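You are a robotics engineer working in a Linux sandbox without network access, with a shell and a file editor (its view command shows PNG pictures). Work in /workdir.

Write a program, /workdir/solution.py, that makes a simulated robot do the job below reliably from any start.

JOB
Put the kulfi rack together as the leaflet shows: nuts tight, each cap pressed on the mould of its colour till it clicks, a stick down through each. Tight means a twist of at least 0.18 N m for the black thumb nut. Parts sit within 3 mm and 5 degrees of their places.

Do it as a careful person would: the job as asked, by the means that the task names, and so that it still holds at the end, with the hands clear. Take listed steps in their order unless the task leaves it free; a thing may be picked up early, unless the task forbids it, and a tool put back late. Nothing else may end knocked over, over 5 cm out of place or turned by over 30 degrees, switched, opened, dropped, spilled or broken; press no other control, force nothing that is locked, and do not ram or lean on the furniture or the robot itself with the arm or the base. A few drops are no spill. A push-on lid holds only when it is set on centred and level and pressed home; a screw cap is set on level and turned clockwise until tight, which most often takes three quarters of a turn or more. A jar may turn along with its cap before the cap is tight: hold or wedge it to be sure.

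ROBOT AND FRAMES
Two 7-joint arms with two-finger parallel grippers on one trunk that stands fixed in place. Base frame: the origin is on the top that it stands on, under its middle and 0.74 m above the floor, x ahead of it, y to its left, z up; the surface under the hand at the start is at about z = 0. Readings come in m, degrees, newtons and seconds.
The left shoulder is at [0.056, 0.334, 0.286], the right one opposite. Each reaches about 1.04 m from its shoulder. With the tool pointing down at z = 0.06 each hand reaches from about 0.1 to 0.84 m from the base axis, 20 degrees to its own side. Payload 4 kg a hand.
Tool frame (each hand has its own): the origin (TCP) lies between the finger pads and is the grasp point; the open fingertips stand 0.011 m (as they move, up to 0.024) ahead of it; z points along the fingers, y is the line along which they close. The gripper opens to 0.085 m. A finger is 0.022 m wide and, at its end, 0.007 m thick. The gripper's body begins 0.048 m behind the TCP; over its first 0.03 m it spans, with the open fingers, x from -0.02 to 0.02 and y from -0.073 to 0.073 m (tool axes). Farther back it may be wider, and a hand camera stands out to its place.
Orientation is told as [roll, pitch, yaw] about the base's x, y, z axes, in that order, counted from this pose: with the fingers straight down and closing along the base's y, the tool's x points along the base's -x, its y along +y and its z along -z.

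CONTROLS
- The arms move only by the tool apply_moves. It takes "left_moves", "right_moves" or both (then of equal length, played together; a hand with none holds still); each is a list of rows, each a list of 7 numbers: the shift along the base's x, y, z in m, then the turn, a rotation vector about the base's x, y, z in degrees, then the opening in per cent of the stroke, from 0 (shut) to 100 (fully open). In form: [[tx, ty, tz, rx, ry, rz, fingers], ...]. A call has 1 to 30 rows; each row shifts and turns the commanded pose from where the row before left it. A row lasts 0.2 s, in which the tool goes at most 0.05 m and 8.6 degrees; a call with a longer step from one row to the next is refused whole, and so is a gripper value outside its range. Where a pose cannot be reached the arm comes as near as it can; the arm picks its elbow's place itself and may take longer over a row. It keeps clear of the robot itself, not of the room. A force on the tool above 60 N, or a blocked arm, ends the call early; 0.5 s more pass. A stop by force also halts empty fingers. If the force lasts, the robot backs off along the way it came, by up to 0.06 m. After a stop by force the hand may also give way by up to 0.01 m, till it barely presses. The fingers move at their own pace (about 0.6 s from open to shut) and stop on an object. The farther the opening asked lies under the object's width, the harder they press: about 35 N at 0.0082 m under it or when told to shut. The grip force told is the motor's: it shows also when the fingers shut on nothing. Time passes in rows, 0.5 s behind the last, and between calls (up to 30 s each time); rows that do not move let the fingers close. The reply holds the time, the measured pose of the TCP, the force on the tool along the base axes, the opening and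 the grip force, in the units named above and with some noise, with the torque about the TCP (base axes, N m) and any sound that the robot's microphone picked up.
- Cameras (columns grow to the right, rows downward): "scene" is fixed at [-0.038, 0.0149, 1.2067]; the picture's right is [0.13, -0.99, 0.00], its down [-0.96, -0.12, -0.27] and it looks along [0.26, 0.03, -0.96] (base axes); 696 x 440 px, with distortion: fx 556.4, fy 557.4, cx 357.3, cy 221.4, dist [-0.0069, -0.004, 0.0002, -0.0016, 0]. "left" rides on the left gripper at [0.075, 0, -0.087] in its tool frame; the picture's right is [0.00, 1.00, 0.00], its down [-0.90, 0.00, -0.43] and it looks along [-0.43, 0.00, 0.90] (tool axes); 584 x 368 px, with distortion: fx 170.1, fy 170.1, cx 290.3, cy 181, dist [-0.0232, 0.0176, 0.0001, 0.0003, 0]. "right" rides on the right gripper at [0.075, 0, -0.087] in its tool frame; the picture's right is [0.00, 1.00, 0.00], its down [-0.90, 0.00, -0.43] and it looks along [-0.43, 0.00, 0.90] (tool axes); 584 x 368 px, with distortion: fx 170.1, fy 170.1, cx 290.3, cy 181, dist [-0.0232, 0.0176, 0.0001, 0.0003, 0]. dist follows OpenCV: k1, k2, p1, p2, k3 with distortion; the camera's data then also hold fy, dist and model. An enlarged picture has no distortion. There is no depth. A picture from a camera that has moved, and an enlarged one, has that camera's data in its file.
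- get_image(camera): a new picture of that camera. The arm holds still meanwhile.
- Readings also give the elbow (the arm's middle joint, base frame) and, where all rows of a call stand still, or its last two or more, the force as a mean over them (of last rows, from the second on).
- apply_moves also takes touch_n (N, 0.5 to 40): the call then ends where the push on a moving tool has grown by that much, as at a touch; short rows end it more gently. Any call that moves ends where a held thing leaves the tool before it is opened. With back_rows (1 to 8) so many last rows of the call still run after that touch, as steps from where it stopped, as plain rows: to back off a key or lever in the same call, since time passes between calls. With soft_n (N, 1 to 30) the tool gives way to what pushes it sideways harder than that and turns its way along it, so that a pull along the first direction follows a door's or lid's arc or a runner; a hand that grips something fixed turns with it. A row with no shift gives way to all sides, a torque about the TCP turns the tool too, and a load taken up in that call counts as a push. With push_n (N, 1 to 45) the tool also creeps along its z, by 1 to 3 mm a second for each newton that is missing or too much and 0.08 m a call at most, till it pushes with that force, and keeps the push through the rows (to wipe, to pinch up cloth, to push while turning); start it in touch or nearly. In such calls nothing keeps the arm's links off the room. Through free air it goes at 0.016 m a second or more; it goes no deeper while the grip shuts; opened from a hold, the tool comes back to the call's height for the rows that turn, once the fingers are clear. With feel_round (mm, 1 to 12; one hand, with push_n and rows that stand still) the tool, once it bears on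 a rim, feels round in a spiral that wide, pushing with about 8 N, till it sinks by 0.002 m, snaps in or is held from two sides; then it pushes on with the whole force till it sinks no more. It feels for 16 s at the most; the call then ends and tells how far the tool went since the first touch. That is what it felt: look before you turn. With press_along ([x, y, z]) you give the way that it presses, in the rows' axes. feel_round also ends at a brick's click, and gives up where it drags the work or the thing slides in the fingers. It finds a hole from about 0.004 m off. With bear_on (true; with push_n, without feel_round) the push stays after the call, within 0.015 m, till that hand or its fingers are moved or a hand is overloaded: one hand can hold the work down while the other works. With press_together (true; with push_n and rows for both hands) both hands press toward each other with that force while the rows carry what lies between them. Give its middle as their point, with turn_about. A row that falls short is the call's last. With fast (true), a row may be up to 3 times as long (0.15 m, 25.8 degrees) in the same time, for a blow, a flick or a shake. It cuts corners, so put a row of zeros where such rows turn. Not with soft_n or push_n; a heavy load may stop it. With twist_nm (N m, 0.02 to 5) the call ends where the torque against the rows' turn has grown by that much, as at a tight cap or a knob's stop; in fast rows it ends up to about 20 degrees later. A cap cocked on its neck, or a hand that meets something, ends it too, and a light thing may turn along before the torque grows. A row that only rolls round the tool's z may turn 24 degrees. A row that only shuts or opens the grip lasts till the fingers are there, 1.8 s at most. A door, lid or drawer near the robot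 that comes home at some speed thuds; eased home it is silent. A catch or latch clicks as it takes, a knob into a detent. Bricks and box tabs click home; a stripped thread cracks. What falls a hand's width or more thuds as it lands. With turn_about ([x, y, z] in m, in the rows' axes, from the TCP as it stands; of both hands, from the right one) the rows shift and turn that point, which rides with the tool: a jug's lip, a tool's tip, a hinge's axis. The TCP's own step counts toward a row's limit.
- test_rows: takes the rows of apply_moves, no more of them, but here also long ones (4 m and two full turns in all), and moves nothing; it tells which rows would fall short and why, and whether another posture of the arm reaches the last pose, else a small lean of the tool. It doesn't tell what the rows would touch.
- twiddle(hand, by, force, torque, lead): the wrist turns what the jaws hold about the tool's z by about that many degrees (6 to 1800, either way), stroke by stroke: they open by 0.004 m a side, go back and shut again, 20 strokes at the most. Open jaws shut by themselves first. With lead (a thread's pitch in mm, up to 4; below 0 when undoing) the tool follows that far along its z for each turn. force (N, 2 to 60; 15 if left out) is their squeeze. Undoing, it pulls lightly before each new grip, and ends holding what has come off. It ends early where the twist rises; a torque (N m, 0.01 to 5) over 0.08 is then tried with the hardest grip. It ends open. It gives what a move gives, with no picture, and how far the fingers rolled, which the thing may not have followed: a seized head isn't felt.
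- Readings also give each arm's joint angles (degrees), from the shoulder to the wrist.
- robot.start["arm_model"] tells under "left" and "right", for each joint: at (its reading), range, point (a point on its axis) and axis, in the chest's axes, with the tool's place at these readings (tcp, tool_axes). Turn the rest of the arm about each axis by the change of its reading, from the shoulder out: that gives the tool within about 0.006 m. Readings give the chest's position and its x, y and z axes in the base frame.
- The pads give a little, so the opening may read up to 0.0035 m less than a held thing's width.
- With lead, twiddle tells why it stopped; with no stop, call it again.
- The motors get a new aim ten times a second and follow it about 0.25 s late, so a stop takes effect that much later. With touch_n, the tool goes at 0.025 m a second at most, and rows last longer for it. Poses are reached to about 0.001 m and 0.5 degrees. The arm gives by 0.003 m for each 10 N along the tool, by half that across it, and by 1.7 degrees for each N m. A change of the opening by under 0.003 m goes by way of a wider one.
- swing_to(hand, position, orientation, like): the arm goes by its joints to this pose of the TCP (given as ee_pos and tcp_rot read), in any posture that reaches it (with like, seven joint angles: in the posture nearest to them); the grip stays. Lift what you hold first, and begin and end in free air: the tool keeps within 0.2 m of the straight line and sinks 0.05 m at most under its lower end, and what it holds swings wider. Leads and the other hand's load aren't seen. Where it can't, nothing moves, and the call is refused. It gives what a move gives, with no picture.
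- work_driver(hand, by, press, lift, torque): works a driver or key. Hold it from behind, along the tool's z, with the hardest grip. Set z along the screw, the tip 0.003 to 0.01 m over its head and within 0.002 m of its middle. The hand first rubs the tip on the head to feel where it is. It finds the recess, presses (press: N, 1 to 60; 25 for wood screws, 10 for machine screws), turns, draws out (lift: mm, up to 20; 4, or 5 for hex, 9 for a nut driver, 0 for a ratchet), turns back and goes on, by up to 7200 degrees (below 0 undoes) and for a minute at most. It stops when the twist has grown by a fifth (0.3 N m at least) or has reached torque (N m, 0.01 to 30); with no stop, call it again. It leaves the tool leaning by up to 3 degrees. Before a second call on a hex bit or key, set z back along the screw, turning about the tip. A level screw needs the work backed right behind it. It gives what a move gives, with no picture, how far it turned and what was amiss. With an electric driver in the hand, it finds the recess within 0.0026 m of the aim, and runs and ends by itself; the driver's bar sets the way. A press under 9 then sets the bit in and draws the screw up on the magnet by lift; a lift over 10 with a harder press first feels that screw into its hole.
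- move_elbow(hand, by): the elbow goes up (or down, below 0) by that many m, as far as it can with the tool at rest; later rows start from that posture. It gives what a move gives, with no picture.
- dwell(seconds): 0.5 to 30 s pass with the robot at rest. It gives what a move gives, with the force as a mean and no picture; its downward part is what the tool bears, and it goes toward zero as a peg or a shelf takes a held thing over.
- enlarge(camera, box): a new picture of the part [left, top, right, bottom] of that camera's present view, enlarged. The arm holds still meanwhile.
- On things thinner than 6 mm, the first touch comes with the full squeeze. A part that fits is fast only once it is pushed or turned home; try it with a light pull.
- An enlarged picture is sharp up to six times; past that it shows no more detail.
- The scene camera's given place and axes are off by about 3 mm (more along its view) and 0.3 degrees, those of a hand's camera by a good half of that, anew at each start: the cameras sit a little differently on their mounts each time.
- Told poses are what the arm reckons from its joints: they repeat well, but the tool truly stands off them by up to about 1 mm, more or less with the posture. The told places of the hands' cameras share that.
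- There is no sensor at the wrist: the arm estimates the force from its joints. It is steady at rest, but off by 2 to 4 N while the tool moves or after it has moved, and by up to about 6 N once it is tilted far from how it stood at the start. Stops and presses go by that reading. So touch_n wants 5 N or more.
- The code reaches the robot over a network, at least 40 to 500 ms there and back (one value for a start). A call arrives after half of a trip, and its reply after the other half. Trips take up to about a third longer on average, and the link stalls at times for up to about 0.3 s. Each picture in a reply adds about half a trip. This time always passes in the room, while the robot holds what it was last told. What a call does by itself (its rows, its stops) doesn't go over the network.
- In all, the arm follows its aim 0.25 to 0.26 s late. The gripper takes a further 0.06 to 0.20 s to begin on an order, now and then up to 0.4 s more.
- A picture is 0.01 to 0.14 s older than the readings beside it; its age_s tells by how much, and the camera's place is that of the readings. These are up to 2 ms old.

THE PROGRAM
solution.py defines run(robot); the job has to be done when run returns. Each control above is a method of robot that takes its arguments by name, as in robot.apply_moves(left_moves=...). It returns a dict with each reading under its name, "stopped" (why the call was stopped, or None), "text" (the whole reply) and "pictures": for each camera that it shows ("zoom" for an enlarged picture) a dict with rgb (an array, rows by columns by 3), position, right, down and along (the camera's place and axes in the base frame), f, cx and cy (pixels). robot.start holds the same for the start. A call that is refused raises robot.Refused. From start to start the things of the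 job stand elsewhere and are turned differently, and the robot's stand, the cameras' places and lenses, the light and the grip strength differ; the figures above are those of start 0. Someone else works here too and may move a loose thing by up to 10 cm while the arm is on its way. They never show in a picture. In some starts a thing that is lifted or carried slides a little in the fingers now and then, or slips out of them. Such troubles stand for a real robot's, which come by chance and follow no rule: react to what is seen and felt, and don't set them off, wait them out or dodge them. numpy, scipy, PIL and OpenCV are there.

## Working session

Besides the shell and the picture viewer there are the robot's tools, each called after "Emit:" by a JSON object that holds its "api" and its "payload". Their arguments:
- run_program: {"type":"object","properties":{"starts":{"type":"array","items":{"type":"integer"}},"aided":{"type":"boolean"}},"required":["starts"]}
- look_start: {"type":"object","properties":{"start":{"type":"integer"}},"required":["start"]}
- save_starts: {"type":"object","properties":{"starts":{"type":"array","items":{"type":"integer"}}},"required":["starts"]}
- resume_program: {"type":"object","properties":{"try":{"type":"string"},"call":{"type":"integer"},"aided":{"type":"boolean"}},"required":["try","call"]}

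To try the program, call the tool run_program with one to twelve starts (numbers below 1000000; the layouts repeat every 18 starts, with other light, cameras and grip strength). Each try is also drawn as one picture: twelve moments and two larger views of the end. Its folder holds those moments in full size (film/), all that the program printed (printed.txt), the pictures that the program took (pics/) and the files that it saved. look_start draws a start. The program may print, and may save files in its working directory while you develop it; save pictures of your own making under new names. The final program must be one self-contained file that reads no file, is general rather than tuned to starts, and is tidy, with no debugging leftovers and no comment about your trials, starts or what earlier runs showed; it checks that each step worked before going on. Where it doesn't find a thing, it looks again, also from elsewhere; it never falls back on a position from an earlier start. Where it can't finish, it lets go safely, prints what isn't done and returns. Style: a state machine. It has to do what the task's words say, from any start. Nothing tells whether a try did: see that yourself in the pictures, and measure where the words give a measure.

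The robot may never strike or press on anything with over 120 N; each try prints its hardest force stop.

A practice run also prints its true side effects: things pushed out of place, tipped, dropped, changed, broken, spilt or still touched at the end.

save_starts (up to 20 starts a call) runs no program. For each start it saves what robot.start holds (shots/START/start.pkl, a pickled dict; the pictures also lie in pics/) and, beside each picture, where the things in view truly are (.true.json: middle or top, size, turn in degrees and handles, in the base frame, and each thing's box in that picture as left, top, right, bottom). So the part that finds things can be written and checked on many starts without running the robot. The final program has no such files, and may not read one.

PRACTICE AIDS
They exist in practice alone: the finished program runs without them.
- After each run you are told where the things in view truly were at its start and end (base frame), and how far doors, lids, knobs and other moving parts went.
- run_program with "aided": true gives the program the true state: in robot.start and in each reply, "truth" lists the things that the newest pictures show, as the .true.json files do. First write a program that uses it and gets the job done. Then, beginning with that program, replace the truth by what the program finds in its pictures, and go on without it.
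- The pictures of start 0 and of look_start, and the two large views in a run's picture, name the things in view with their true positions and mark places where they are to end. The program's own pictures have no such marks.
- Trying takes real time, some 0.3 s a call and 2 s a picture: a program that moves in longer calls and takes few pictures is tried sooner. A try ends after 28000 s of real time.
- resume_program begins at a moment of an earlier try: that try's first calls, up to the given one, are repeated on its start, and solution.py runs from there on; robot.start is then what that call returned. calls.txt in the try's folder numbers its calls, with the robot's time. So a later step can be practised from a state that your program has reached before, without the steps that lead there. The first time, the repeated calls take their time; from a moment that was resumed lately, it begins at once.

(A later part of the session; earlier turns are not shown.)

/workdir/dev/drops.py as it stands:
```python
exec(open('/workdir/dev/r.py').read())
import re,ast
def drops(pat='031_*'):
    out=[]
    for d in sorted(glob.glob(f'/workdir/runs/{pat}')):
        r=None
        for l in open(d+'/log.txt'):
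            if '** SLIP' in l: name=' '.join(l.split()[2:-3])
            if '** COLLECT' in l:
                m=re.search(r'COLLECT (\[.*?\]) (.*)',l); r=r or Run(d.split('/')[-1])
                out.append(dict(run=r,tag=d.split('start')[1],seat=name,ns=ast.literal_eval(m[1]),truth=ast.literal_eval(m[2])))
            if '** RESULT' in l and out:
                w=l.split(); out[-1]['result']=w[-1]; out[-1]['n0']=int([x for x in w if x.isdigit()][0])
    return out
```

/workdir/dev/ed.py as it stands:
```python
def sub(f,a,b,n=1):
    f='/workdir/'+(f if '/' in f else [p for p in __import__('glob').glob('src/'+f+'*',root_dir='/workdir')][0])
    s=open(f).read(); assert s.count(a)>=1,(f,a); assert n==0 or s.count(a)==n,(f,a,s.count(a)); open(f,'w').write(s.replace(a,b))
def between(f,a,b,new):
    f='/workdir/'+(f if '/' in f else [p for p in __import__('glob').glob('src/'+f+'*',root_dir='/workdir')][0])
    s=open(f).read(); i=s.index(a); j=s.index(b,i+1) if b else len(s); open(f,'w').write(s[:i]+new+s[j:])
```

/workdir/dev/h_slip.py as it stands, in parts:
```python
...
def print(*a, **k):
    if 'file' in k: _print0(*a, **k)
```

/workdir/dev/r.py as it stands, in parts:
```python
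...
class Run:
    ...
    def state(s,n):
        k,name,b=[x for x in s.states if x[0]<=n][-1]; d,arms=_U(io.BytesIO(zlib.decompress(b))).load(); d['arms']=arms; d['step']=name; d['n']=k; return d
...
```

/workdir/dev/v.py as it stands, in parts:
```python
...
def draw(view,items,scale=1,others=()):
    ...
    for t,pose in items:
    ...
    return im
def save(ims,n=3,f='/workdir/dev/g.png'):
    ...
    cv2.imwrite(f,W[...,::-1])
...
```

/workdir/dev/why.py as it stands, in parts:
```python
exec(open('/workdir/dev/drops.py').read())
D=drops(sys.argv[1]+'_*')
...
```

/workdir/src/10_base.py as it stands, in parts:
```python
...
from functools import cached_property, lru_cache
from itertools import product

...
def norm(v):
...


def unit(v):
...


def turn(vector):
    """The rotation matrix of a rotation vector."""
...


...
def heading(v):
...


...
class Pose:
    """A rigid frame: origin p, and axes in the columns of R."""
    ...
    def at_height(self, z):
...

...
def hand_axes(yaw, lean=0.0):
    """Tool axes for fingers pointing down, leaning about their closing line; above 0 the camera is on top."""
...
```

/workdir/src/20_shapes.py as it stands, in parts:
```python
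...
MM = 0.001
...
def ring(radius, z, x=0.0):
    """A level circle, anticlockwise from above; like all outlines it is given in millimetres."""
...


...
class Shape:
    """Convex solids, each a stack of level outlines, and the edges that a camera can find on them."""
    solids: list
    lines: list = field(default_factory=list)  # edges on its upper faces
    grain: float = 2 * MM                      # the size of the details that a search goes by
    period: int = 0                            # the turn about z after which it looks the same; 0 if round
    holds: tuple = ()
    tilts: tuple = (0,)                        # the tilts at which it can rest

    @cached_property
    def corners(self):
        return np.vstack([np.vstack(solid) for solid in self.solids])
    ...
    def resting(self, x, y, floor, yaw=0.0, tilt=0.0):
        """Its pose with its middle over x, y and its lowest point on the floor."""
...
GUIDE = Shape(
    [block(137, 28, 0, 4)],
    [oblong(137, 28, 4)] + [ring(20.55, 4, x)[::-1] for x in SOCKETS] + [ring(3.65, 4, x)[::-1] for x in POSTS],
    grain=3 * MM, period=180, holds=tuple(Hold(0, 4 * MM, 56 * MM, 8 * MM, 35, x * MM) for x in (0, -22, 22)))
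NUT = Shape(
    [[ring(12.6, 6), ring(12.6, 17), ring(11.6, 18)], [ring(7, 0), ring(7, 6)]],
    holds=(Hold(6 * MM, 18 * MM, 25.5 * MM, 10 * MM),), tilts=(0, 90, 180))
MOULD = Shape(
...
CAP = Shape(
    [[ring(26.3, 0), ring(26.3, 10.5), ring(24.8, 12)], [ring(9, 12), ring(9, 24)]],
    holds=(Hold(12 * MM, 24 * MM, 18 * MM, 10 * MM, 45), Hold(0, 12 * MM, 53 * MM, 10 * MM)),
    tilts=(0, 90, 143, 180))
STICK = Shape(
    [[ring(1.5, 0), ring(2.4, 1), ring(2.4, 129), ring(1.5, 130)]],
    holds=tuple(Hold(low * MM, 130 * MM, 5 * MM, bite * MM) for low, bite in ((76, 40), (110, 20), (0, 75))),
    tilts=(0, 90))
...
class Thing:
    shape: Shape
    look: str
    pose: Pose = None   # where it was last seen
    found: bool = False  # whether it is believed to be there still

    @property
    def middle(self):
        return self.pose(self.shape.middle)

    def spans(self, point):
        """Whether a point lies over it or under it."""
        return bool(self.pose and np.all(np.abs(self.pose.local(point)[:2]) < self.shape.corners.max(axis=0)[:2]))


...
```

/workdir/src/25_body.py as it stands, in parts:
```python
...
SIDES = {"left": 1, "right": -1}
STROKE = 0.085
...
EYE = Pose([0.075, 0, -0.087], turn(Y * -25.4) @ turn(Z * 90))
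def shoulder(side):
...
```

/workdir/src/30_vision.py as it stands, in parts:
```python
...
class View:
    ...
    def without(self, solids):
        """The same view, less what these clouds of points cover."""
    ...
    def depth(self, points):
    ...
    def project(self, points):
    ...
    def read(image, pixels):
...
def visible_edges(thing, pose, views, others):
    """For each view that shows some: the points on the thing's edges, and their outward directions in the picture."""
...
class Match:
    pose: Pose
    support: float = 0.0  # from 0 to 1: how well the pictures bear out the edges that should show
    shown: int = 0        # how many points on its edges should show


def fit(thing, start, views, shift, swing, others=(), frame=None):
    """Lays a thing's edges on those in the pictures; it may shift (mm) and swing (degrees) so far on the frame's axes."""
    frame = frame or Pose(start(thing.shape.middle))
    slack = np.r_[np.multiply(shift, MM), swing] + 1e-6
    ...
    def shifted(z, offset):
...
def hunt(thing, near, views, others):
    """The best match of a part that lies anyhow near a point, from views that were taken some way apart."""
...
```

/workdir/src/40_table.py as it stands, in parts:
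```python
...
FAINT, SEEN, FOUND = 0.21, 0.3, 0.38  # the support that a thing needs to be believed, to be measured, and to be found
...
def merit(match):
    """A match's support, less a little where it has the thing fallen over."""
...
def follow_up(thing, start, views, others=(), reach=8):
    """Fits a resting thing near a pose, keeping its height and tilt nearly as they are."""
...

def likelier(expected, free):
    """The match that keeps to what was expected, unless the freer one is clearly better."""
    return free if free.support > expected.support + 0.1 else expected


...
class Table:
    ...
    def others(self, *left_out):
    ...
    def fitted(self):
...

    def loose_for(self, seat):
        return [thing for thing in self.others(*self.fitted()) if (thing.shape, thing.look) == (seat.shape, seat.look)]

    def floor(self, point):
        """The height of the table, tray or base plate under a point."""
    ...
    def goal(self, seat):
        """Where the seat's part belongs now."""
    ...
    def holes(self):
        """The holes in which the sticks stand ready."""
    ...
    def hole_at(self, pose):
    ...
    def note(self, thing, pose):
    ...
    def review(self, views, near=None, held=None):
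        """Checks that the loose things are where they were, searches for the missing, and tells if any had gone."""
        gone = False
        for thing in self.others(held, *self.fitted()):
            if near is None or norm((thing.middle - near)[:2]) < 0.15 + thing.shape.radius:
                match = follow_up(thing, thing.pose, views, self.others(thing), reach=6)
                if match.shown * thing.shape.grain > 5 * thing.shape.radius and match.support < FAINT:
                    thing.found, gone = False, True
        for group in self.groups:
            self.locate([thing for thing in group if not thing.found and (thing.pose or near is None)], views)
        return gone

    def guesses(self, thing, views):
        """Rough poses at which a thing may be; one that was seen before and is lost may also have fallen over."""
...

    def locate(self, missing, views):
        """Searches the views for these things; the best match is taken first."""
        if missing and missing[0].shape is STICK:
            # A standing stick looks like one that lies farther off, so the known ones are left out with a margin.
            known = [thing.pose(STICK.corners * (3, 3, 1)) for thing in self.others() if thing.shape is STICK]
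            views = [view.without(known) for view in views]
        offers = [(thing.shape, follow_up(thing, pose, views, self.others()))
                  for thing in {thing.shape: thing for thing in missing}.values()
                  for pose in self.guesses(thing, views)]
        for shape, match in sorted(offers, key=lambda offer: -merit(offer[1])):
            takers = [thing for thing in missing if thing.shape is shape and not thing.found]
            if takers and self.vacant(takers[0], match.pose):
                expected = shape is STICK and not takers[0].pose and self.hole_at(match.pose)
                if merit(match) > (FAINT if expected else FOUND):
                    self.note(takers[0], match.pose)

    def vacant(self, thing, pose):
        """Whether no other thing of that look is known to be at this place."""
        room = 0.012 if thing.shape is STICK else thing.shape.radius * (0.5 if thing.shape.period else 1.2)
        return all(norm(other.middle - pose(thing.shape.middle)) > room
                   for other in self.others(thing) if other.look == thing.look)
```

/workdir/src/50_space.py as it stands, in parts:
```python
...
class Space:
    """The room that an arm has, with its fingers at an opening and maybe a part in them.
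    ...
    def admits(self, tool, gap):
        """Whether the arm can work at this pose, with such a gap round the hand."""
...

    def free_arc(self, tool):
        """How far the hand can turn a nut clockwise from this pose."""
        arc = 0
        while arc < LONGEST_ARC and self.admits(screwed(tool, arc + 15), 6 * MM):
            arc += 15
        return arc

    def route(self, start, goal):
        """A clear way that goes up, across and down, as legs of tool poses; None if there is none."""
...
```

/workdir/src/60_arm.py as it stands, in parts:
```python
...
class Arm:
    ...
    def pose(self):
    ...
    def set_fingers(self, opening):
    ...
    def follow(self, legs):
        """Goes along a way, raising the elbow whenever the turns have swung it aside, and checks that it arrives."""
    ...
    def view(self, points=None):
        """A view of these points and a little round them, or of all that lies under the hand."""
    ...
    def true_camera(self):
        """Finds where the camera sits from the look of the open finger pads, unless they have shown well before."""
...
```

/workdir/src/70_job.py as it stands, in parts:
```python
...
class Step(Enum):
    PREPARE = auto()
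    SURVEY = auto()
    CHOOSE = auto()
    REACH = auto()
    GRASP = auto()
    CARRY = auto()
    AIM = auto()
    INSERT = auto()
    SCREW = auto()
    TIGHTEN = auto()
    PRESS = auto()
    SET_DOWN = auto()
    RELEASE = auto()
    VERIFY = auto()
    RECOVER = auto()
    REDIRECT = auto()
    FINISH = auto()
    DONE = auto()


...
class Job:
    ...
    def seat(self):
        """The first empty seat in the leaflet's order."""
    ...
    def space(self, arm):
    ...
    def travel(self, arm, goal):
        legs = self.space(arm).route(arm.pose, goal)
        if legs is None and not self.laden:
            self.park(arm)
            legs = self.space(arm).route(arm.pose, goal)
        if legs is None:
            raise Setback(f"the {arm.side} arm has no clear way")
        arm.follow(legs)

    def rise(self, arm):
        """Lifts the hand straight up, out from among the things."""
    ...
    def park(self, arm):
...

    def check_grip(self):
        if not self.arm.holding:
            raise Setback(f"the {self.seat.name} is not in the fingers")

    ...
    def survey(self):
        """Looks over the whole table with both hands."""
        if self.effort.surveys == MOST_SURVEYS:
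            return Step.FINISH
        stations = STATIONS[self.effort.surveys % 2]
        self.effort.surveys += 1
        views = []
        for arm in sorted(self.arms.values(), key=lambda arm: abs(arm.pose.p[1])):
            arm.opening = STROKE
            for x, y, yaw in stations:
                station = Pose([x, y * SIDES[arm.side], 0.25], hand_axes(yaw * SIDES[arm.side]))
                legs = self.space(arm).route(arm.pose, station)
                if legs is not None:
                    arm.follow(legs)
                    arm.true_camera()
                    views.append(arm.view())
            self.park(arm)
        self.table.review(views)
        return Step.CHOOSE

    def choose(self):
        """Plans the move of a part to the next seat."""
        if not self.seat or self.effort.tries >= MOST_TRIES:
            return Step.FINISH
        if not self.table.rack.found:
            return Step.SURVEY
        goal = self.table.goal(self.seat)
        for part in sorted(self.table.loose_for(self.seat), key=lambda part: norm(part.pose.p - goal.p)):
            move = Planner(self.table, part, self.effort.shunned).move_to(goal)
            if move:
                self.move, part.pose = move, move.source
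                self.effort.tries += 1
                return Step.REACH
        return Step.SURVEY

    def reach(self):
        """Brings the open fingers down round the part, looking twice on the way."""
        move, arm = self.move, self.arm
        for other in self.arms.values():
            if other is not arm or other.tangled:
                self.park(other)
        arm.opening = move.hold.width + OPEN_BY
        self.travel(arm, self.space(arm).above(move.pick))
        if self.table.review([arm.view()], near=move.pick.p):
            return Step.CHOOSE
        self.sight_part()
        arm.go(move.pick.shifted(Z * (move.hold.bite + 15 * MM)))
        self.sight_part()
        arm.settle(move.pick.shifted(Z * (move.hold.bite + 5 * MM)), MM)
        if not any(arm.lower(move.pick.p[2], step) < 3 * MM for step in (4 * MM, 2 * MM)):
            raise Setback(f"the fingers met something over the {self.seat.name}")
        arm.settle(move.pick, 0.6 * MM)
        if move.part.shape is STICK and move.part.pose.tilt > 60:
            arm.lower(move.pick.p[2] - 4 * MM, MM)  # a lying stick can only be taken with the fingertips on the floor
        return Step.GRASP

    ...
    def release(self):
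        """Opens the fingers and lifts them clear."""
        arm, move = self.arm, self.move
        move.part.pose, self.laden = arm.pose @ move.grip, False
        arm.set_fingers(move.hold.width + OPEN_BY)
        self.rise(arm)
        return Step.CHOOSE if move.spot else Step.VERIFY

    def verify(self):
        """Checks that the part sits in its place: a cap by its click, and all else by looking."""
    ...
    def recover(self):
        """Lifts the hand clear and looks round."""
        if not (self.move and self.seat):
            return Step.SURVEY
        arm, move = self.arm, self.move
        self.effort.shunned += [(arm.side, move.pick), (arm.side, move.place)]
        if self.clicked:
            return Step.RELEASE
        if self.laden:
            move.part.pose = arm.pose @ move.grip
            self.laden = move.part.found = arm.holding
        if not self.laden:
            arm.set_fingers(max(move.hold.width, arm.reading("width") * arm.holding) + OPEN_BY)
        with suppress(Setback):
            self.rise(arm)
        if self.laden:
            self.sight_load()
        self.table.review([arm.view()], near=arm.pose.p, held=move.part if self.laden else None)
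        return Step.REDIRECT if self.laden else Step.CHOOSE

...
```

```bash
cd /workdir && cp -r src /tmp/src_before_inspect && cat > /tmp/e.py <<'EOF'
exec(open('/workdir/dev/ed.py').read())
sub('20','''    lines: list = field(default_factory=list)  # edges on its upper faces''','''    lines: list = field(default_factory=list)  # edges on its upper and lower faces''')
sub('20','''[ring(7, 0), ring(7, 6)]],
''','''[ring(7, 0), ring(7, 6)]], [ring(3.3, 0)[::-1]],
''')
sub('20','''[ring(9, 12), ring(9, 24)]],
''','''[ring(9, 12), ring(9, 24)]],
    [ring(9, 24), ring(7, 24)[::-1], ring(23.5, 0)],
''')
EOF
python /tmp/e.py
cat > dev/t8.py <<'EOF'
exec(open('/workdir/dev/drops.py').read())
D=drops(); ims=[]; rng=np.random.default_rng(0)
for i,d in enumerate(D):
    if not d['ns'] or not any(a in d['seat'].split()[:2] or a==str(i) for a in sys.argv[1:]): continue
    r=d['run']; t=d['truth']; st=r.state(d['ns'][-1]); part=st['move'].part; tb=st['table']; V=[r.view(n) for n in d['ns']]
    near=np.r_[np.array(t['centre'][:2])+rng.normal(0,.012,2),.02]; t0=time.time(); others=tb.others(part); free=hunt(part,near,V,others); shape=part.shape
    x,y,_=mid=free.pose(shape.middle)
    rests=[max((follow_up(part,shape.resting(x,y,tb.floor(mid),heading(free.pose.axis)+yaw,tilt),V,others) for yaw in range(0,360 if 0<tilt<180 else 1,20)),key=lambda m:m.support) for tilt in shape.tilts]
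    m=likelier(max(rests,key=lambda m:m.support),free)
    e=(m.pose(part.shape.middle)-t['centre'])*1e3; dt=m.pose.tilt-t['tilt']
    if part.shape is STICK: dt=abs(90-t['tilt'])-abs(90-m.pose.tilt)
    bad=norm(e)>6 or abs(dt)>8
    print(f"{i}:{d['seat'][:8]} v{len(V)} z{t['centre'][2]*1e3:.0f} t{t['tilt']} free {free.pose.tilt:.0f} {free.support:.2f} rests {' '.join(f'{m.support:.2f}' for m in rests)} e{np.round(e).astype(int).tolist()} dt{dt:.0f} {time.time()-t0:.0f}s"+' BAD'*int(bad),flush=True)
    if bad: ims+=[cv2.putText(cv2.resize(draw(v,[(part,m.pose)],1,tb.others(part)),(320,320)),str(i),(3,15),0,.6,(255,255,0)) for v in V]
if ims: save(ims,6,f'/workdir/dev/g_{sys.argv[1]}.png')
EOF
export OMP_NUM_THREADS=1; (python dev/t8.py cap > /tmp/a.txt 2>&1 &  python dev/t8.py nut > /tmp/b.txt 2>&1; wait); cat /tmp/a.txt /tmp/b.txt
```

```text
5:pink cap v1 z18 t15 free 15 0.68 rests 0.52 0.15 0.40 0.40 e[1, 0, 2] dt0 4s
6:green ca v3 z12 t180 free 180 0.55 rests 0.18 0.11 0.36 0.55 e[0, 0, 0] dt-0 12s
7:orange c v3 z12 t0 free 0 0.60 rests 0.60 0.10 0.24 0.31 e[1, 0, 0] dt0 11s
8:blue cap v3 z92 t5 free 5 0.65 rests 0.05 0.13 0.11 0.06 e[1, 1, 1] dt0 10s
16:pink cap v3 z12 t180 free 180 0.68 rests 0.20 0.12 0.43 0.66 e[0, -1, 0] dt-0 12s
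17:green ca v3 z15 t144 free 35 0.61 rests 0.19 0.10 0.57 0.27 e[-1, -1, 0] dt1 12s
28:green ca v3 z12 t180 free 179 0.66 rests 0.26 0.10 0.43 0.65 e[1, -1, 0] dt-0 12s
29:orange c v3 z65 t0 free 0 0.69 rests 0.54 0.32 0.48 0.36 e[0, -1, 1] dt0 12s
35:pink cap v3 z16 t0 free 1 0.53 rests 0.52 0.07 0.18 0.19 e[0, -1, 0] dt0 12s
36:green ca v3 z16 t0 free 1 0.67 rests 0.65 0.10 0.24 0.30 e[1, 0, 0] dt0 12s
44:pink cap v3 z20 t151 free 27 0.56 rests 0.23 0.22 0.43 0.33 e[1, -6, 10] dt-124 12s BAD
45:green ca v3 z91 t12 free 12 0.66 rests 0.16 0.22 0.27 0.18 e[1, 0, 0] dt-0 9s
47:blue cap v3 z94 t2 free 2 0.66 rests 0.06 0.33 0.40 0.14 e[2, -1, 0] dt0 9s
54:pink cap v3 z21 t120 free 120 0.54 rests 0.11 0.13 0.14 0.09 e[-1, 0, 2] dt0 12s
55:green ca v3 z83 t0 free 0 0.71 rests 0.10 0.14 0.20 0.18 e[0, -1, 1] dt0 10s
56:orange c v2 z12 t0 free 0 0.69 rests 0.68 0.09 0.24 0.27 e[2, -1, 0] dt0 8s
63:green ca v3 z12 t180 free 180 0.60 rests 0.21 0.09 0.34 0.53 e[0, 1, 0] dt-0 13s
64:orange c v3 z12 t0 free 5 0.55 rests 0.57 0.09 0.22 0.23 e[0, 0, 0] dt0 13s
72:pink cap v3 z15 t144 free 36 0.59 rests 0.25 0.14 0.57 0.32 e[0, -1, 0] dt0 13s
73:green ca v3 z12 t0 free 0 0.71 rests 0.70 0.09 0.25 0.28 e[1, -1, 0] dt0 13s
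74:orange c v3 z12 t0 free 0 0.62 rests 0.61 0.08 0.25 0.30 e[0, -1, 0] dt0 11s
0:first nu v3 z9 t0 free 15 0.45 rests 0.45 0.25 0.41 e[0, -1, 0] dt0 5s
1:second n v3 z9 t0 free 13 0.50 rests 0.50 0.23 0.45 e[2, 0, 0] dt0 5s
11:first nu v3 z17 t90 free 63 0.31 rests 0.23 0.35 0.20 e[0, -2, 0] dt-1 5s
12:second n v3 z17 t90 free 90 0.36 rests 0.21 0.35 0.22 e[0, -1, 0] dt-0 5s
23:first nu v3 z9 t180 free 14 0.48 rests 0.47 0.22 0.50 e[1, -1, 0] dt-0 5s
24:second n v3 z13 t0 free 1 0.48 rests 0.47 0.21 0.40 e[1, -1, 0] dt0 5s
31:first nu v3 z21 t90 free 45 0.00 rests 0.00 0.00 0.00 e[0, 0, -4] dt-90 3s BAD
39:first nu v3 z17 t90 free 16 0.31 rests 0.27 0.31 0.24 e[2, 3, 0] dt1 5s
40:second n v3 z13 t90 free 1 0.31 rests 0.31 0.38 0.26 e[2, 0, 0] dt0 5s
49:first nu v3 z9 t180 free 9 0.47 rests 0.46 0.24 0.49 e[1, -2, 0] dt-0 5s
50:second n v1 z9 t180 free 9 0.58 rests 0.46 0.29 0.47 e[0, -1, 1] dt-171 2s BAD
59:second n v3 z13 t90 free 90 0.40 rests 0.28 0.39 0.25 e[0, 2, 0] dt-1 5s
67:first nu v3 z9 t180 free 14 0.45 rests 0.42 0.21 0.44 e[0, 0, 0] dt-0 5s
68:second n v3 z9 t0 free 1 0.50 rests 0.47 0.22 0.44 e[0, -1, 0] dt0 5s
```

```bash
cd /workdir && cat > dev/t9.py <<'EOF'
exec(open('/workdir/dev/drops.py').read())
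D=drops(); ims=[]; out={}
for i,d in enumerate(D):
    if not d['ns'] or d['seat'].split()[-1] not in('nut','cap') or 'stick' in d['seat']: continue
    r=d['run']; t=d['truth']; st=r.state(d['ns'][-1]); part=st['move'].part; tb=st['table']; V=[r.view(n) for n in d['ns']]; shape=part.shape; others=tb.others(part)
    if str(i) not in sys.argv[1:]: continue
    c=np.array(t['centre']); 
    ms=[fit(part,Pose(c-R@shape.middle,R),V,(2,2,1),(.3,.3,10),others) for yaw in range(0,360 if 3<t['tilt']<177 else 1,20) for R in [turn(Z*yaw)@turn(Y*t['tilt'])]]
    m=max(ms,key=lambda m:m.support)
    for v in V:
        u=v.project(c); h=int(shape.radius*1.25*v.f/v.depth(c)); s=260/(2*h)
        M=np.array([[s,0,-(u[0]-h)*s],[0,s,-(u[1]-h)*s]]); im=cv2.warpAffine(np.uint8(v.rgb**(.55 if shape is NUT else .9)*255),M,(260,260),flags=cv2.INTER_CUBIC)
        for _,pts,_o in visible_edges(part,m.pose,[v],others):
            for p in v.project(pts)[::2]@M[:,:2].T+M[:,2]: cv2.circle(im,tuple(int(round(x)) for x in p),0,(255,255,0),-1)
        ims.append(cv2.putText(im,f"{i} t{t['tilt']} {2*h}px",(3,15),0,.5,(255,0,0)))
save(ims,6)
EOF
OMP_NUM_THREADS=1 python dev/t9.py 17 44 23 1 12 59 39 67
```

```text
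(no output)
```

View /workdir/dev/g.png

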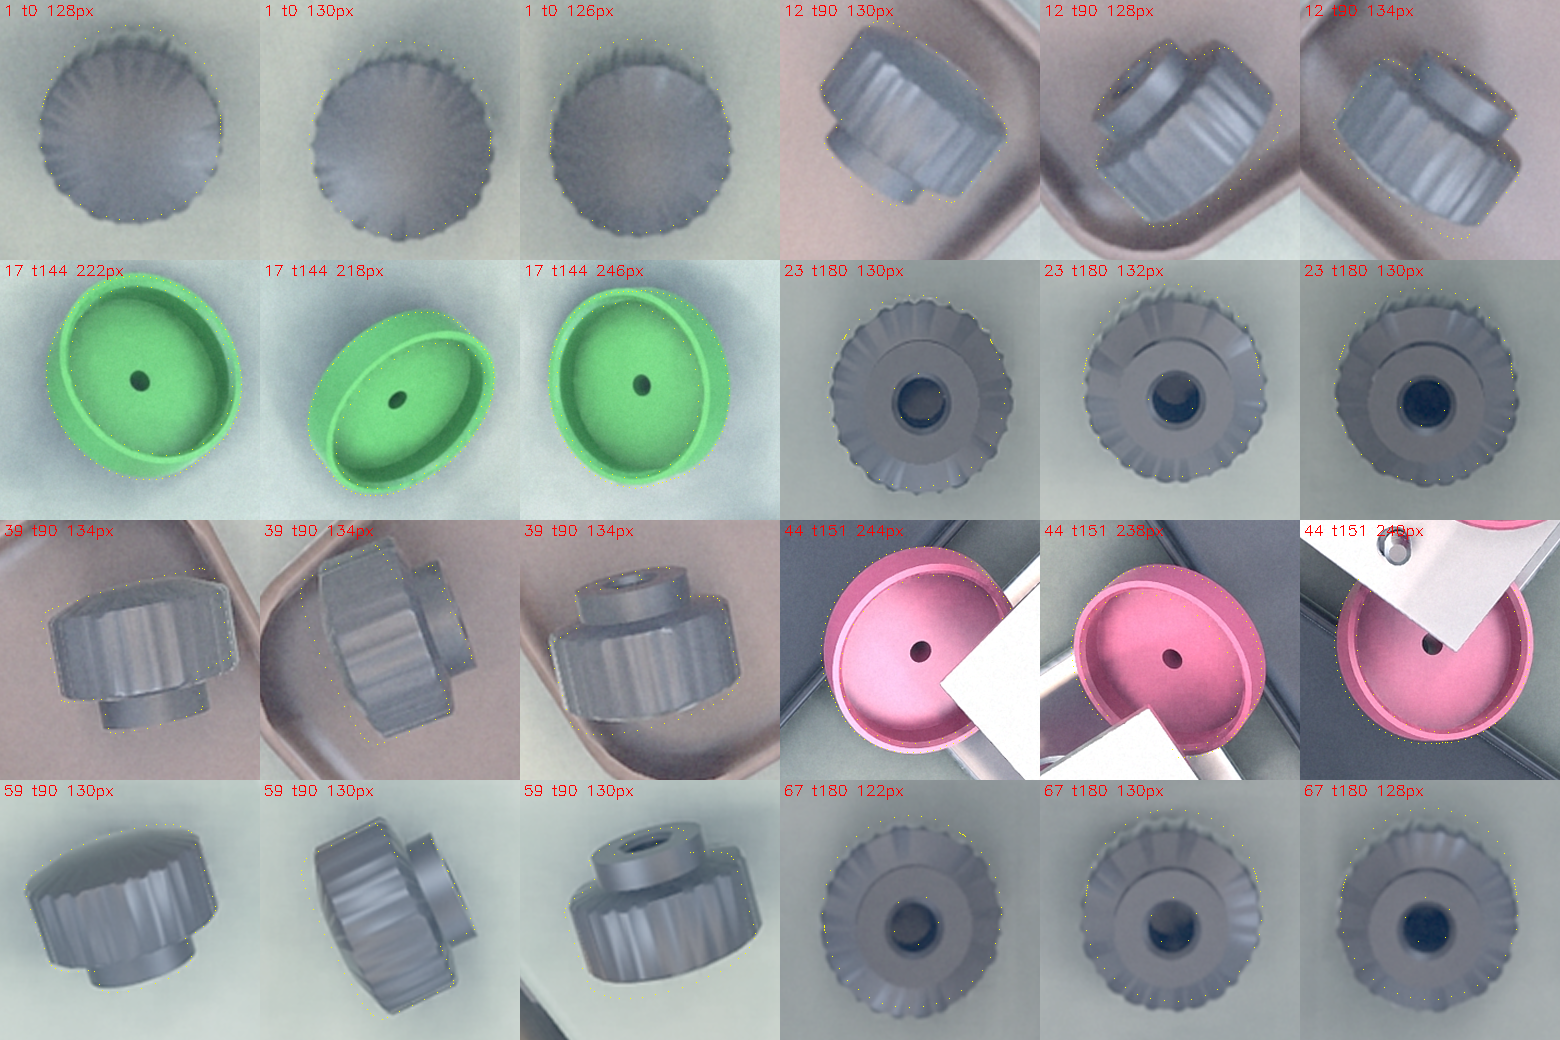

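```bash
cd /workdir && cat > dev/t10.py <<'EOF'
exec(open('/workdir/dev/drops.py').read())
D=drops(); cases=[]; kind=sys.argv[1]
for i,d in enumerate(D):
    if str(i) not in sys.argv[2:]: continue
    r=d['run']; t=d['truth']; st=r.state(d['ns'][-1]); part=st['move'].part; tb=st['table']; V=[r.view(n) for n in d['ns']]; shape=part.shape; others=tb.others(part)
    c=np.array(t['centre']); 
    ms=[fit(part,Pose(c-R@shape.middle,R),V,(2,2,1),(.3,.3,10),others) for yaw in range(0,360 if 3<t['tilt']<177 else 1,20) for R in [turn(Z*yaw)@turn(Y*t['tilt'])]]
    cases.append((part.look,max(ms,key=lambda m:m.support).pose,V,others))
def mk(p):
    if kind=='nut': return Shape([[ring(p['neck'],p['nz']),ring(p['r'],p['z0']),ring(p['r'],p['z1']),ring(8,p['z2']),ring(1,18)],[ring(p['neck'],0),ring(p['neck'],p['nz'])]],[ring(p['hole'],0)[::-1]])
    return Shape(CAP.solids,[ring(p['b'],24),ring(p['f'],24)[::-1],ring(p['i'],0)])
def score(p):
    s=mk(p); return np.array([fit(Thing(s,l),pose,V,(1,1,.6),(.3,.3,4),o).support for l,pose,V,o in cases])
p=dict(neck=7.5,nz=4.2,r=12.6,z0=5.5,z1=14.5,z2=16.8,hole=3.3) if kind=='nut' else dict(b=9,f=7,i=24.1)
best=score(p); print(best.round(2))
for step in (.6,.3):
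    for k in p:
        for sgn in (1,-1):
            while 1:
                q=dict(p); q[k]+=sgn*step; s=score(q)
                if s.mean()>best.mean()+.001: p,best=q,s
                else: break
    print({k:round(v,1) for k,v in p.items()},best.round(2),flush=True)
EOF
export OMP_NUM_THREADS=1; (python dev/t10.py nut 1 12 59 39 11 40 23 67 > /tmp/a.txt 2>&1 &  python dev/t10.py cap 17 44 72 6 16 7 36 73 > /tmp/b.txt 2>&1; wait); cat /tmp/a.txt /tmp/b.txt
```

```text
[0.55 0.4  0.35 0.53 0.42 0.31 0.41 0.46]
{'neck': 8.1, 'nz': 3.6, 'r': 12.6, 'z0': 5.5, 'z1': 15.7, 'z2': 17.4, 'hole': 3.3} [0.5  0.55 0.41 0.52 0.52 0.29 0.62 0.45]
{'neck': 7.8, 'nz': 3.6, 'r': 12.6, 'z0': 5.2, 'z1': 15.7, 'z2': 17.4, 'hole': 3.3} [0.5  0.57 0.45 0.51 0.54 0.3  0.62 0.45]
[0.53 0.6  0.6  0.57 0.65 0.52 0.57 0.7 ]
{'b': 9, 'f': 7, 'i': 24.7} [0.63 0.6  0.72 0.67 0.65 0.56 0.6  0.7 ]
{'b': 9, 'f': 7, 'i': 24.7} [0.63 0.6  0.72 0.67 0.65 0.56 0.6  0.7 ]
```

```bash
cd /workdir && cat > /tmp/e.py <<'EOF'
exec(open('/workdir/dev/ed.py').read())
sub('20','''    [[ring(12.6, 6), ring(12.6, 17), ring(11.6, 18)], [ring(7, 0), ring(7, 6)]], [ring(3.3, 0)[::-1]],
''','''    [[ring(12.6, 5.2), ring(12.6, 15.5), ring(8, 17.3), ring(1, 18)], [ring(7.8, 0), ring(7.8, 5.2)]],
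    [ring(3.3, 0)[::-1]],
''')
sub('20','ring(23.5, 0)','ring(24.6, 0)')
EOF
python /tmp/e.py
export OMP_NUM_THREADS=1; (python dev/t8.py cap > /tmp/a.txt 2>&1 &  python dev/t8.py nut stick > /tmp/b.txt 2>&1; wait); cat /tmp/a.txt /tmp/b.txt
```

```text
5:pink cap v1 z18 t15 free 15 0.68 rests 0.52 0.15 0.43 0.43 e[1, 0, 2] dt0 4s
6:green ca v3 z12 t180 free 180 0.63 rests 0.18 0.12 0.35 0.63 e[0, 0, 0] dt-0 12s
7:orange c v3 z12 t0 free 0 0.60 rests 0.60 0.09 0.25 0.31 e[1, 0, 0] dt0 11s
8:blue cap v3 z92 t5 free 5 0.65 rests 0.05 0.13 0.09 0.06 e[1, 1, 1] dt0 8s
16:pink cap v3 z12 t180 free 180 0.75 rests 0.23 0.12 0.44 0.71 e[0, -1, 0] dt-0 12s
17:green ca v3 z15 t144 free 145 0.69 rests 0.20 0.12 0.69 0.27 e[-1, -1, 0] dt1 12s
28:green ca v3 z12 t180 free 163 0.55 rests 0.26 0.11 0.44 0.67 e[1, -1, 0] dt-0 12s
29:orange c v3 z65 t0 free 0 0.69 rests 0.54 0.34 0.47 0.36 e[0, -1, 1] dt0 10s
35:pink cap v3 z16 t0 free 1 0.53 rests 0.52 0.07 0.19 0.23 e[0, -1, 0] dt0 11s
36:green ca v3 z16 t0 free 1 0.67 rests 0.65 0.10 0.24 0.30 e[1, 0, 0] dt0 10s
44:pink cap v3 z20 t151 free 27 0.56 rests 0.23 0.22 0.48 0.33 e[2, 2, -5] dt-5 12s
45:green ca v3 z91 t12 free 12 0.66 rests 0.16 0.21 0.27 0.17 e[1, 0, 0] dt-0 11s
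47:blue cap v3 z94 t2 free 2 0.66 rests 0.06 0.34 0.38 0.14 e[2, -1, 0] dt0 11s
54:pink cap v3 z21 t120 free 120 0.62 rests 0.11 0.13 0.14 0.10 e[-1, 0, 1] dt0 12s
55:green ca v3 z83 t0 free 0 0.71 rests 0.10 0.14 0.20 0.18 e[0, -1, 1] dt0 8s
56:orange c v2 z12 t0 free 0 0.69 rests 0.68 0.09 0.25 0.28 e[2, -1, 0] dt0 7s
63:green ca v3 z12 t180 free 180 0.64 rests 0.23 0.09 0.34 0.52 e[0, 1, 2] dt-0 12s
64:orange c v3 z12 t0 free 5 0.55 rests 0.57 0.09 0.22 0.23 e[0, 0, 0] dt0 12s
72:pink cap v3 z15 t144 free 144 0.62 rests 0.26 0.13 0.61 0.31 e[0, -1, 0] dt0 12s
73:green ca v3 z12 t0 free 0 0.71 rests 0.70 0.09 0.26 0.28 e[1, -1, 0] dt0 12s
74:orange c v3 z12 t0 free 0 0.62 rests 0.61 0.08 0.26 0.30 e[0, -1, 0] dt0 11s
0:first nu v3 z9 t0 free 0 0.46 rests 0.45 0.25 0.42 e[0, -1, 0] dt0 6s
1:second n v3 z9 t0 free 1 0.51 rests 0.52 0.23 0.47 e[2, 0, 0] dt0 5s
9:stick fo v3 z10 t90 free 44 0.35 rests 0.09 0.10 e[-1, 2, -8] dt-46 10s BAD
10:stick fo v3 z10 t90 free 74 0.31 rests 0.07 0.24 e[0, 0, 0] dt-0 10s
11:first nu v3 z17 t90 free 46 0.27 rests 0.23 0.57 0.20 e[-1, -2, 0] dt1 5s
12:second n v3 z17 t90 free 91 0.51 rests 0.23 0.51 0.22 e[0, -1, 0] dt1 5s
23:first nu v3 z9 t180 free 179 0.51 rests 0.51 0.24 0.50 e[1, -1, 0] dt-180 5s BAD
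24:second n v3 z13 t0 free 1 0.47 rests 0.45 0.21 0.41 e[1, -1, 0] dt0 5s
30:stick fo v3 z69 t2 free 2 0.54 rests 0.69 0.10 e[0, -1, 0] dt-0 11s
31:first nu v3 z21 t90 free 75 0.00 rests 0.00 0.00 0.00 e[-5, -2, -4] dt-90 3s BAD
37:stick fo v3 z2 t90 free 90 0.62 rests 0.02 0.62 e[1, 0, 0] dt-0 11s
38:stick fo v3 z69 t3 free 0 0.58 rests 0.56 0.11 e[4, -41, 0] dt-3 9s BAD
39:first nu v3 z17 t90 free 90 0.54 rests 0.26 0.54 0.24 e[1, -1, 0] dt0 6s
40:second n v3 z13 t90 free 29 0.31 rests 0.30 0.54 0.26 e[0, 0, 0] dt0 5s
48:stick fo v3 z10 t96 free 84 0.78 rests 0.21 0.70 e[1, 0, -8] dt2 10s BAD
49:first nu v3 z9 t180 free 10 0.45 rests 0.47 0.22 0.49 e[1, -2, 0] dt-0 4s
50:second n v1 z9 t180 free 12 0.58 rests 0.46 0.31 0.50 e[1, -1, 0] dt-0 1s
57:stick fo v3 z145 t14 free 28 0.44 rests 0.08 0.05 e[5, -5, -47] dt14 9s BAD
59:second n v3 z13 t90 free 91 0.64 rests 0.27 0.63 0.26 e[1, 1, 0] dt1 5s
65:stick fo v3 z69 t2 free 2 0.64 rests 0.69 0.09 e[-1, 0, 0] dt-0 11s
66:stick fo v3 z7 t86 free 87 0.69 rests 0.17 0.68 e[2, 3, -5] dt2 11s
67:first nu v3 z9 t180 free 14 0.42 rests 0.44 0.20 0.45 e[0, 0, 0] dt-0 5s
68:second n v3 z9 t0 free 1 0.50 rests 0.50 0.23 0.45 e[0, 0, 0] dt0 5s
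75:stick fo v3 z2 t90 free 90 0.54 rests 0.08 0.79 e[-1, 0, 0] dt-0 12s
76:stick fo v3 z33 t65 free 64 0.76 rests 0.23 0.32 e[0, 0, 2] dt-1 11s
```

```bash
cd /workdir && cat > /tmp/e.py <<'EOF'
exec(open('/workdir/dev/ed.py').read())
sub('10','from itertools import product','from itertools import islice, product')
sub('20','''    [ring(3.3, 0)[::-1]],
''','''    [ring(3.3, 0)[::-1]] * 3,  # its bore counts thrice, since little else tells which end is up
''')
sub('20','''    pose: Pose = None   # where it was last seen
    found: bool = False  # whether it is believed to be there still
''','''    pose: Pose = None                              # where it was last seen
    found: bool = False                            # whether it is believed to be there still
    leads: list = field(default_factory=list)      # places that want a close look, since it may have fallen there
    looked_at: list = field(default_factory=list)  # places that have had one in vain
''')
sub('30','''    shown: int = 0        # how many points on its edges should show
''','''    shown: int = 0        # how many points on its edges should show

    @property
    def evidence(self):
        return (self.support - 0.2) * self.shown
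''')
sub('40','''    def loose_for(self, seat):
        return [thing for thing in self.others(*self.fitted()) if (thing.shape, thing.look) == (seat.shape, seat.look)]
''','''    def alike(self, kind):
        return [thing for thing in self.things if (thing.shape, thing.look) == (kind.shape, kind.look)]

    def loose_for(self, seat):
        return [part for part in self.alike(seat) if part not in self.fitted()]
''')
between('40','    def locate(self','    def vacant(self','''    def without_twins(self, thing, views):
        """The views, less the known things of the same kind, which could be taken for this one."""
        outline = thing.shape.corners + 5 * MM * unit(thing.shape.corners * (1, 1, 0))
        twins = [twin.pose(outline) for twin in self.alike(thing) if twin.found and twin is not thing]
        return [view.without(twins) for view in views]

    def locate(self, missing, views):
        """Searches the views for these things; the best match is taken first."""
        views = self.without_twins(missing[0], views)
        offers = [(thing.shape, follow_up(thing, pose, views, self.others()))
                  for thing in {thing.shape: thing for thing in missing}.values()
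                  for pose in self.guesses(thing, views)]
        offers.sort(key=lambda offer: -merit(offer[1]))
        last_seen = {thing: [thing.middle] if thing.pose else [] for thing in missing}
        for shape, match in offers:
            takers = [thing for thing in missing if thing.shape is shape and not thing.found]
            if takers and self.vacant(takers[0], match.pose):
                expected = shape is STICK and not takers[0].pose and self.hole_at(match.pose)
                if merit(match) > (FAINT if expected else FOUND):
                    self.note(takers[0], match.pose)
        for thing in missing:
            if thing.shape.holds and (last_seen[thing] or not thing.found):
                likely = [match.pose(shape.middle) for shape, match in offers if shape is thing.shape]
                thing.leads = apart(apart(likely, thing.looked_at)[:2] + last_seen[thing], thing.looked_at)

    def examine(self, part, lead, views):
        """Makes out, from close views, whether a part is at a place and how it lies there."""
        shape, others, views = part.shape, self.others(part), self.without_twins(part, views)
        free = hunt(part, lead, views, others)
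        x, y, height = middle = free.pose(shape.middle)
        starts = self.holes() if shape is STICK else []
        for tilt in shape.tilts:
            yaws = heading(free.pose.axis) + np.arange(0, 360, 20) if 0 < tilt < 180 else [free.pose.yaw]
            for pose in (shape.resting(x, y, self.floor(middle), yaw, tilt) for yaw in yaws):
                perch = height - pose(shape.middle)[2]
                starts.append(pose.shifted(Z * perch * (perch > 15 * MM)))
        resting = max((follow_up(part, start, views, others) for start in starts), key=lambda match: match.evidence)
        match = likelier(resting, free, 0 if shape is STICK else 0.1)
        part.found = match.support > FOUND and self.vacant(part, match.pose)
        if part.found:
            part.pose, part.leads, part.looked_at = match.pose, [], []

''')
sub('40','''def likelier(expected, free):
    """The match that keeps to what was expected, unless the freer one is clearly better."""
    return free if free.support > expected.support + 0.1 else expected
''','''def likelier(expected, free, margin=0.1):
    """The match that keeps to what was expected, unless the freer one is clearly better."""
    return free if free.support > expected.support + margin else expected


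def apart(points, taken):
    """The points that are near neither an earlier one nor one that is taken."""
    kept = []
    for point in points:
        if all(norm((point - other)[:2]) > 0.04 for other in kept + taken):
            kept.append(point)
    return kept
''')
sub('40','''            self.locate([thing for thing in group if not thing.found and (thing.pose or near is None)], views)
''','''            missing = [thing for thing in group if not thing.found and (thing.pose or near is None)]
            if missing:
                self.locate(missing, views)
''')
sub('50','''    def free_arc(self, tool):''','''    def viewpoints(self, point):
        """Tool poses from which the camera sees a point from up to four sides."""
        bearing, found = heading(point - shoulder(self.side)), []
        attitudes = [hand_axes(bearing + 180 + roll) for roll in (0, 45, -45, 90, -90, 130, -130)]
        for quarter in bearing + np.arange(45, 360, 90):
            tools = (Pose(point + turn(Z * (quarter + aside)) @ X * 0.1 - R @ EYE.p, R).at_height(height)
                     for height, R, aside in product((0.24, 0.2), attitudes, (0, 25, -25)))
            found += islice((tool for tool in tools if self.admits(tool, 0.021)), 1)
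        return found

    def free_arc(self, tool):''')
sub('50','attitudes = [hand','rolls = [hand'); sub('50','(0.24, 0.2), attitudes,','(0.24, 0.2), rolls,')
sub('70','''    SURVEY = auto()
''','''    SURVEY = auto()
    INSPECT = auto()
''')
sub('70','''    def check_grip(self):''','''    def make_way_for(self, arm):
        for other in self.arms.values():
            if other is not arm or other.tangled:
                self.park(other)

    def tour(self, arm, stations):
        """Takes the open hand to each of the poses that it has a clear way to, and yields there."""
        arm.opening = STROKE
        for station in stations:
            legs = self.space(arm).route(arm.pose, station)
            if legs is not None:
                arm.follow(legs)
                arm.true_camera()
                yield

    def check_grip(self):''')
between('70','''            arm.opening = STROKE
            for x, y, yaw in stations:''','''            self.park(arm)
        self.table.review(views)''','''            sign = SIDES[arm.side]
            poses = [Pose([x, y * sign, 0.25], hand_axes(yaw * sign)) for x, y, yaw in stations]
            views += [arm.view() for _ in self.tour(arm, poses)]
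''')
sub('70','''    def choose(self):''','''    def inspect(self):
        """Looks from several sides at a place where a part may have fallen."""
        part = next(part for part in self.table.loose_for(self.seat) if part.leads)
        lead = part.leads.pop(0)
        part.looked_at.append(lead)
        stations = {arm: Space(self.table, side, STROKE).viewpoints(lead) for side, arm in self.arms.items()}
        arm = max(stations, key=lambda arm: len(stations[arm]) - norm(arm.pose.p - lead))
        self.make_way_for(arm)
        surroundings = np.vstack([ring(part.shape.radius / MM + 50, z) for z in (0, 60)]) + lead * (1, 1, 0)
        views = [arm.view(surroundings) for _ in self.tour(arm, stations[arm])]
        if views:
            self.table.examine(part, lead, views)
        return Step.CHOOSE

    def choose(self):''')
sub('70','''        goal = self.table.goal(self.seat)
        for part in sorted(self.table.loose_for(self.seat), key=lambda part: norm(part.pose.p - goal.p)):
''','''        goal, parts = self.table.goal(self.seat), self.table.loose_for(self.seat)
        if any(part.leads for part in parts):
            return Step.INSPECT
        for part in sorted((part for part in parts if part.found), key=lambda part: norm(part.pose.p - goal.p)):
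''')
sub('70','''        for other in self.arms.values():
            if other is not arm or other.tangled:
                self.park(other)
        arm.opening = move''','''        self.make_way_for(arm)
        arm.opening = move''')
sub('70','''        self.rise(arm)
        return Step.CHOOSE if move.spot else Step.VERIFY''','''        self.rise(arm)
        if move.spot and move.spot.tilt + move.source.tilt > 10:
            move.part.leads = [move.part.middle]
        return Step.CHOOSE if move.spot else Step.VERIFY''')
sub('70','''        if not self.laden:
            arm.set_fingers(max''','''        if not self.laden:
            move.part.leads = [move.part.middle]
            arm.set_fingers(max''')
EOF
python /tmp/e.py; cat dev/smoke.py; cat dev/p1.py
```

```text
# runs solution.py against a kinematic mock with perfect vision: smoke.py layout [fail probability]
import sys,os; A=sys.argv[1:]; sys.argv=sys.argv[:1]; os.makedirs('/tmp/smoke',exist_ok=True); os.chdir('/tmp/smoke')
import pickle,numpy as np
G={'__name__':'sol'}; sys.modules['sol']=type(sys)('sol'); exec(compile(open('/workdir/solution.py').read(),'solution.py','exec'),G); globals().update({k:v for k,v in G.items() if not k.startswith('_') and k!='print'})
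rng=np.random.default_rng(1); PF=float(A[1]) if len(A)>1 else 0; L=pickle.load(open('/workdir/dev/tables.pkl','rb'))[int(A[0])]; J=[]
_init=Job.__init__
def init(s,r): _init(s,r); J.append(s)
Job.__init__=init
G['fit']=lambda thing,start,*a,**k: Match(start,.7,100)
def search(thing,tilt,floor,views,others,count): return [Pose(p,R).at_height(p[2]*(nm=='GUIDE')) for nm,look,p,R in L if G[nm] is thing.shape and look==thing.look and not tilt]
G['search']=search
class Mock:
    class Refused(Exception): pass
    def __init__(s):
        s.start=pickle.load(open(f'/workdir/shots/{A[0]}/start.pkl','rb')); s.pose={h:tool_pose(s.start,h) for h in SIDES}; s.w={h:.085 for h in SIDES}; s.t=0; s.lost=False
    def r(s,stopped=None,heard=None):
        d=dict(stopped=stopped,heard=heard,t=s.t,text='',truth=[])
        for h in SIDES:
            p=s.pose[h]; m=J[0].move; w=max(s.w[h],m.hold.width if m and m.side==h and not s.lost else 0)
            d.update({h+'_ee_pos':p.p,h+'_tcp_rot':Rotation.from_matrix(p.R@hand_axes(0).T).as_euler('xyz',degrees=True),h+'_width':w,h+'_gripper_force':30*(w>s.w[h]),h+'_elbow':arm_links(h,p)[1],h+'_joint angles':joint_angles(h,p),h+'_contact_force':[0,0,0]})
        return d
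    def apply_moves(s,**k):
        h='left' if 'left_moves' in k else 'right'; rows=np.array(k[h+'_moves']); assert 1<=len(rows)<=30 and norm(rows[:,:3]).max()<=.05 and 0<=rows[:,6].min() and rows[:,6].max()<=100
        for r in rows:
            assert norm(r[3:6])<=8.6 or norm(r[3:6])<=24 and norm(np.cross(r[3:6],s.pose[h].axis))<.5
            s.pose[h]=Pose(s.pose[h].p+r[:3],turn(r[3:6])@s.pose[h].R); s.w[h]=r[6]*.00085; s.t+=.2
            s.lost=J[0].laden and (s.lost or s.w[h]>J[0].move.hold.width)
        return s.r('blocked' if rng.random()<PF else 'as asked' if k.get('twist_nm')==TIGHT else None,'snap' if k.get('push_n',0)>10 else None)
    def swing_to(s,hand,position,orientation,like): s.pose[hand]=Pose(position,Rotation.from_euler('xyz',orientation,degrees=True).as_matrix()@hand_axes(0)); return s.r()
    def move_elbow(s,**k): return s.r()
    def dwell(s,**k): return s.r()
    def get_image(s,camera): return dict(truth=[])
    def enlarge(s,camera,box):
        c=s.pose[camera]@EYE; return dict(pictures={'zoom':dict(rgb=np.full((120,160,3),99,np.uint8),position=c.p,right=c.R[:,0],down=c.R[:,1],along=c.R[:,2],f=60,cx=80,cy=60)})
run(Mock())
# offline planning on true layouts
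exec(open('/workdir/dev/v.py').read())
import json
NM={v:k for k,v in globals().items() if isinstance(v,Shape)}
def truth(k):
    T={}
    for kk in (k,k+18):
      for f in glob.glob(f'/workdir/shots/{kk}/pics/*.true.json'):
        j=json.load(open(f)); j=j['things'] if isinstance(j,dict) else j
        for t in j:
            if kk==k or not any(t['name']==n and norm(np.subtract(c,t['centre']))<(.035 if 'stick' in n else .1 if 'nut' in n else 9) for n,c in T): T[t['name'],tuple(t['centre'])]=t
    return list(T.values())
def table_of(k):
    tb=Table()
    for nm,look,p,R in pickle.load(open('/workdir/dev/tables.pkl','rb'))[k]:
        th=[x for x in tb.things if NM[x.shape]==nm and x.look==look and not x.found][0]; th.pose=Pose(p,R); th.found=True
    for s,h in zip(tb.groups[-2],tb.holes()): tb.note(s,h)
    for t in truth(k):
        if 'nut' in t['name'] and all(norm(n.pose.p[:2]-t['centre'][:2])>.05 for n in tb.groups[-1] if n.found):
            for n in tb.groups[-1]:
                if not n.found: tb.note(n,flat(*t['centre'][:2],t['foot_top_z'][0]))
    return tb
if __name__=='__main__':
  for k in map(int,sys.argv[1:]):
    tb=table_of(k); out=[]; t0=time.time()
    for seat in tb.seats:
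        goal=tb.goal(seat)
        parts=sorted([p for p in tb.loose_for(seat) if p.found],key=lambda p:norm(p.pose.p-goal.p))
        if not parts: out.append('?'); continue
        part=parts[0]; s=NM[seat.shape][0]+':'
        for _ in range(2):
            m=Planner(tb,part,[]).move_to(goal)
            if not m: s+=f'NONE{part.pose.p[:2]}->{goal.p[:2]}'; break
            sp=Space(tb,m.side,m.hold.width+OPEN_BY)
            s+=f"{m.side[0]}{180-m.pick.tilt:.0f}/{m.cost:.0f}"+('' if sp.route(rest_pose(m.side),sp.above(m.pick)) is not None else 'NOWAY')
            if seat.shape is NUT and not m.spot: s+=f"a{Space(tb,m.side,m.hold.width+OPEN_BY,[part]).free_arc(m.place)}"
            if not m.spot: break
            part.pose=m.spot; s+='>'
        out.append(s); tb.fill(seat,part)
    print(k,f'{time.time()-t0:.0f}s',' '.join(out),flush=True)
```

```bash
cd /workdir && cat > /tmp/e.py <<'EOF'
exec(open('/workdir/dev/ed.py').read())
sub('40','''                likely = [match.pose(shape.middle) for shape, match in offers if shape is thing.shape]
                thing.leads = apart(apart(likely, thing.looked_at)[:2] + last_seen[thing], thing.looked_at)
''','''                poses = [thing.pose] * thing.found + [match.pose for shape, match in offers if shape is thing.shape]
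                likeliest = apart([pose(thing.shape.middle) for pose in poses], thing.looked_at)[:2]
                thing.leads = apart(likeliest + last_seen[thing], thing.looked_at)
''')
EOF
python /tmp/e.py
cat > dev/t11.py <<'EOF'
# examine all drops of a run, cache poses
exec(open('/workdir/dev/drops.py').read())
D=drops(); rng=np.random.default_rng(0); out={}
for i,d in enumerate(D):
    if not d['ns'] or i%2!=int(sys.argv[1]): continue
    r=d['run']; t=d['truth']; st=r.state(d['ns'][-1]); part=st['move'].part; tb=st['table']; V=[r.view(n) for n in d['ns']]
    near=np.r_[np.array(t['centre'][:2])+rng.normal(0,.015,2),.02]; tb.examine(part,near,V)
    e=(part.middle-t['centre'])*1e3; dt=part.pose.tilt-t['tilt']
    if part.shape in (STICK,GUIDE): dt=abs(90-t['tilt'])-abs(90-part.pose.tilt)
    if norm(e)>5 or abs(dt)>6 or not part.found: print(i,d['seat'][:12],len(V),t['centre'],t['tilt'],part.found,e.round(),round(dt),flush=True)
    else: out[i]=(d['run'].d.split('/')[-1],d['ns'][-1],part.pose.p,part.pose.R)
pickle.dump(out,open(f'/workdir/dev/drops{sys.argv[1]}.pkl','wb'))
EOF
export OMP_NUM_THREADS=1; (python dev/t11.py 0 > /tmp/a.txt 2>&1 &  python dev/t11.py 1 > /tmp/b.txt 2>&1; wait); cat /tmp/a.txt /tmp/b.txt
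```

```text
10 stick for th 3 [0.235, -0.048, 0.01] 90 True [ 61. -44.  -8.] 0
48 stick for th 3 [0.303, -0.27, 0.01] 96 True [ 14. -24.  10.] 6
76 stick for th 3 [0.381, -0.329, 0.033] 65 True [ -0. -16. -10.] -5
9 stick for th 3 [0.235, -0.048, 0.01] 90 False [ 116. -233.   60.] -88
31 first nut 3 [0.402, -0.213, 0.021] 90 False [ 152. -249.  -12.] -90
57 stick for th 3 [0.397, -0.153, 0.145] 14 True [-4. 10.  2.] 5
75 stick for th 3 [0.324, -0.123, 0.002] 90 False [  26. -257.   68.] -86
```

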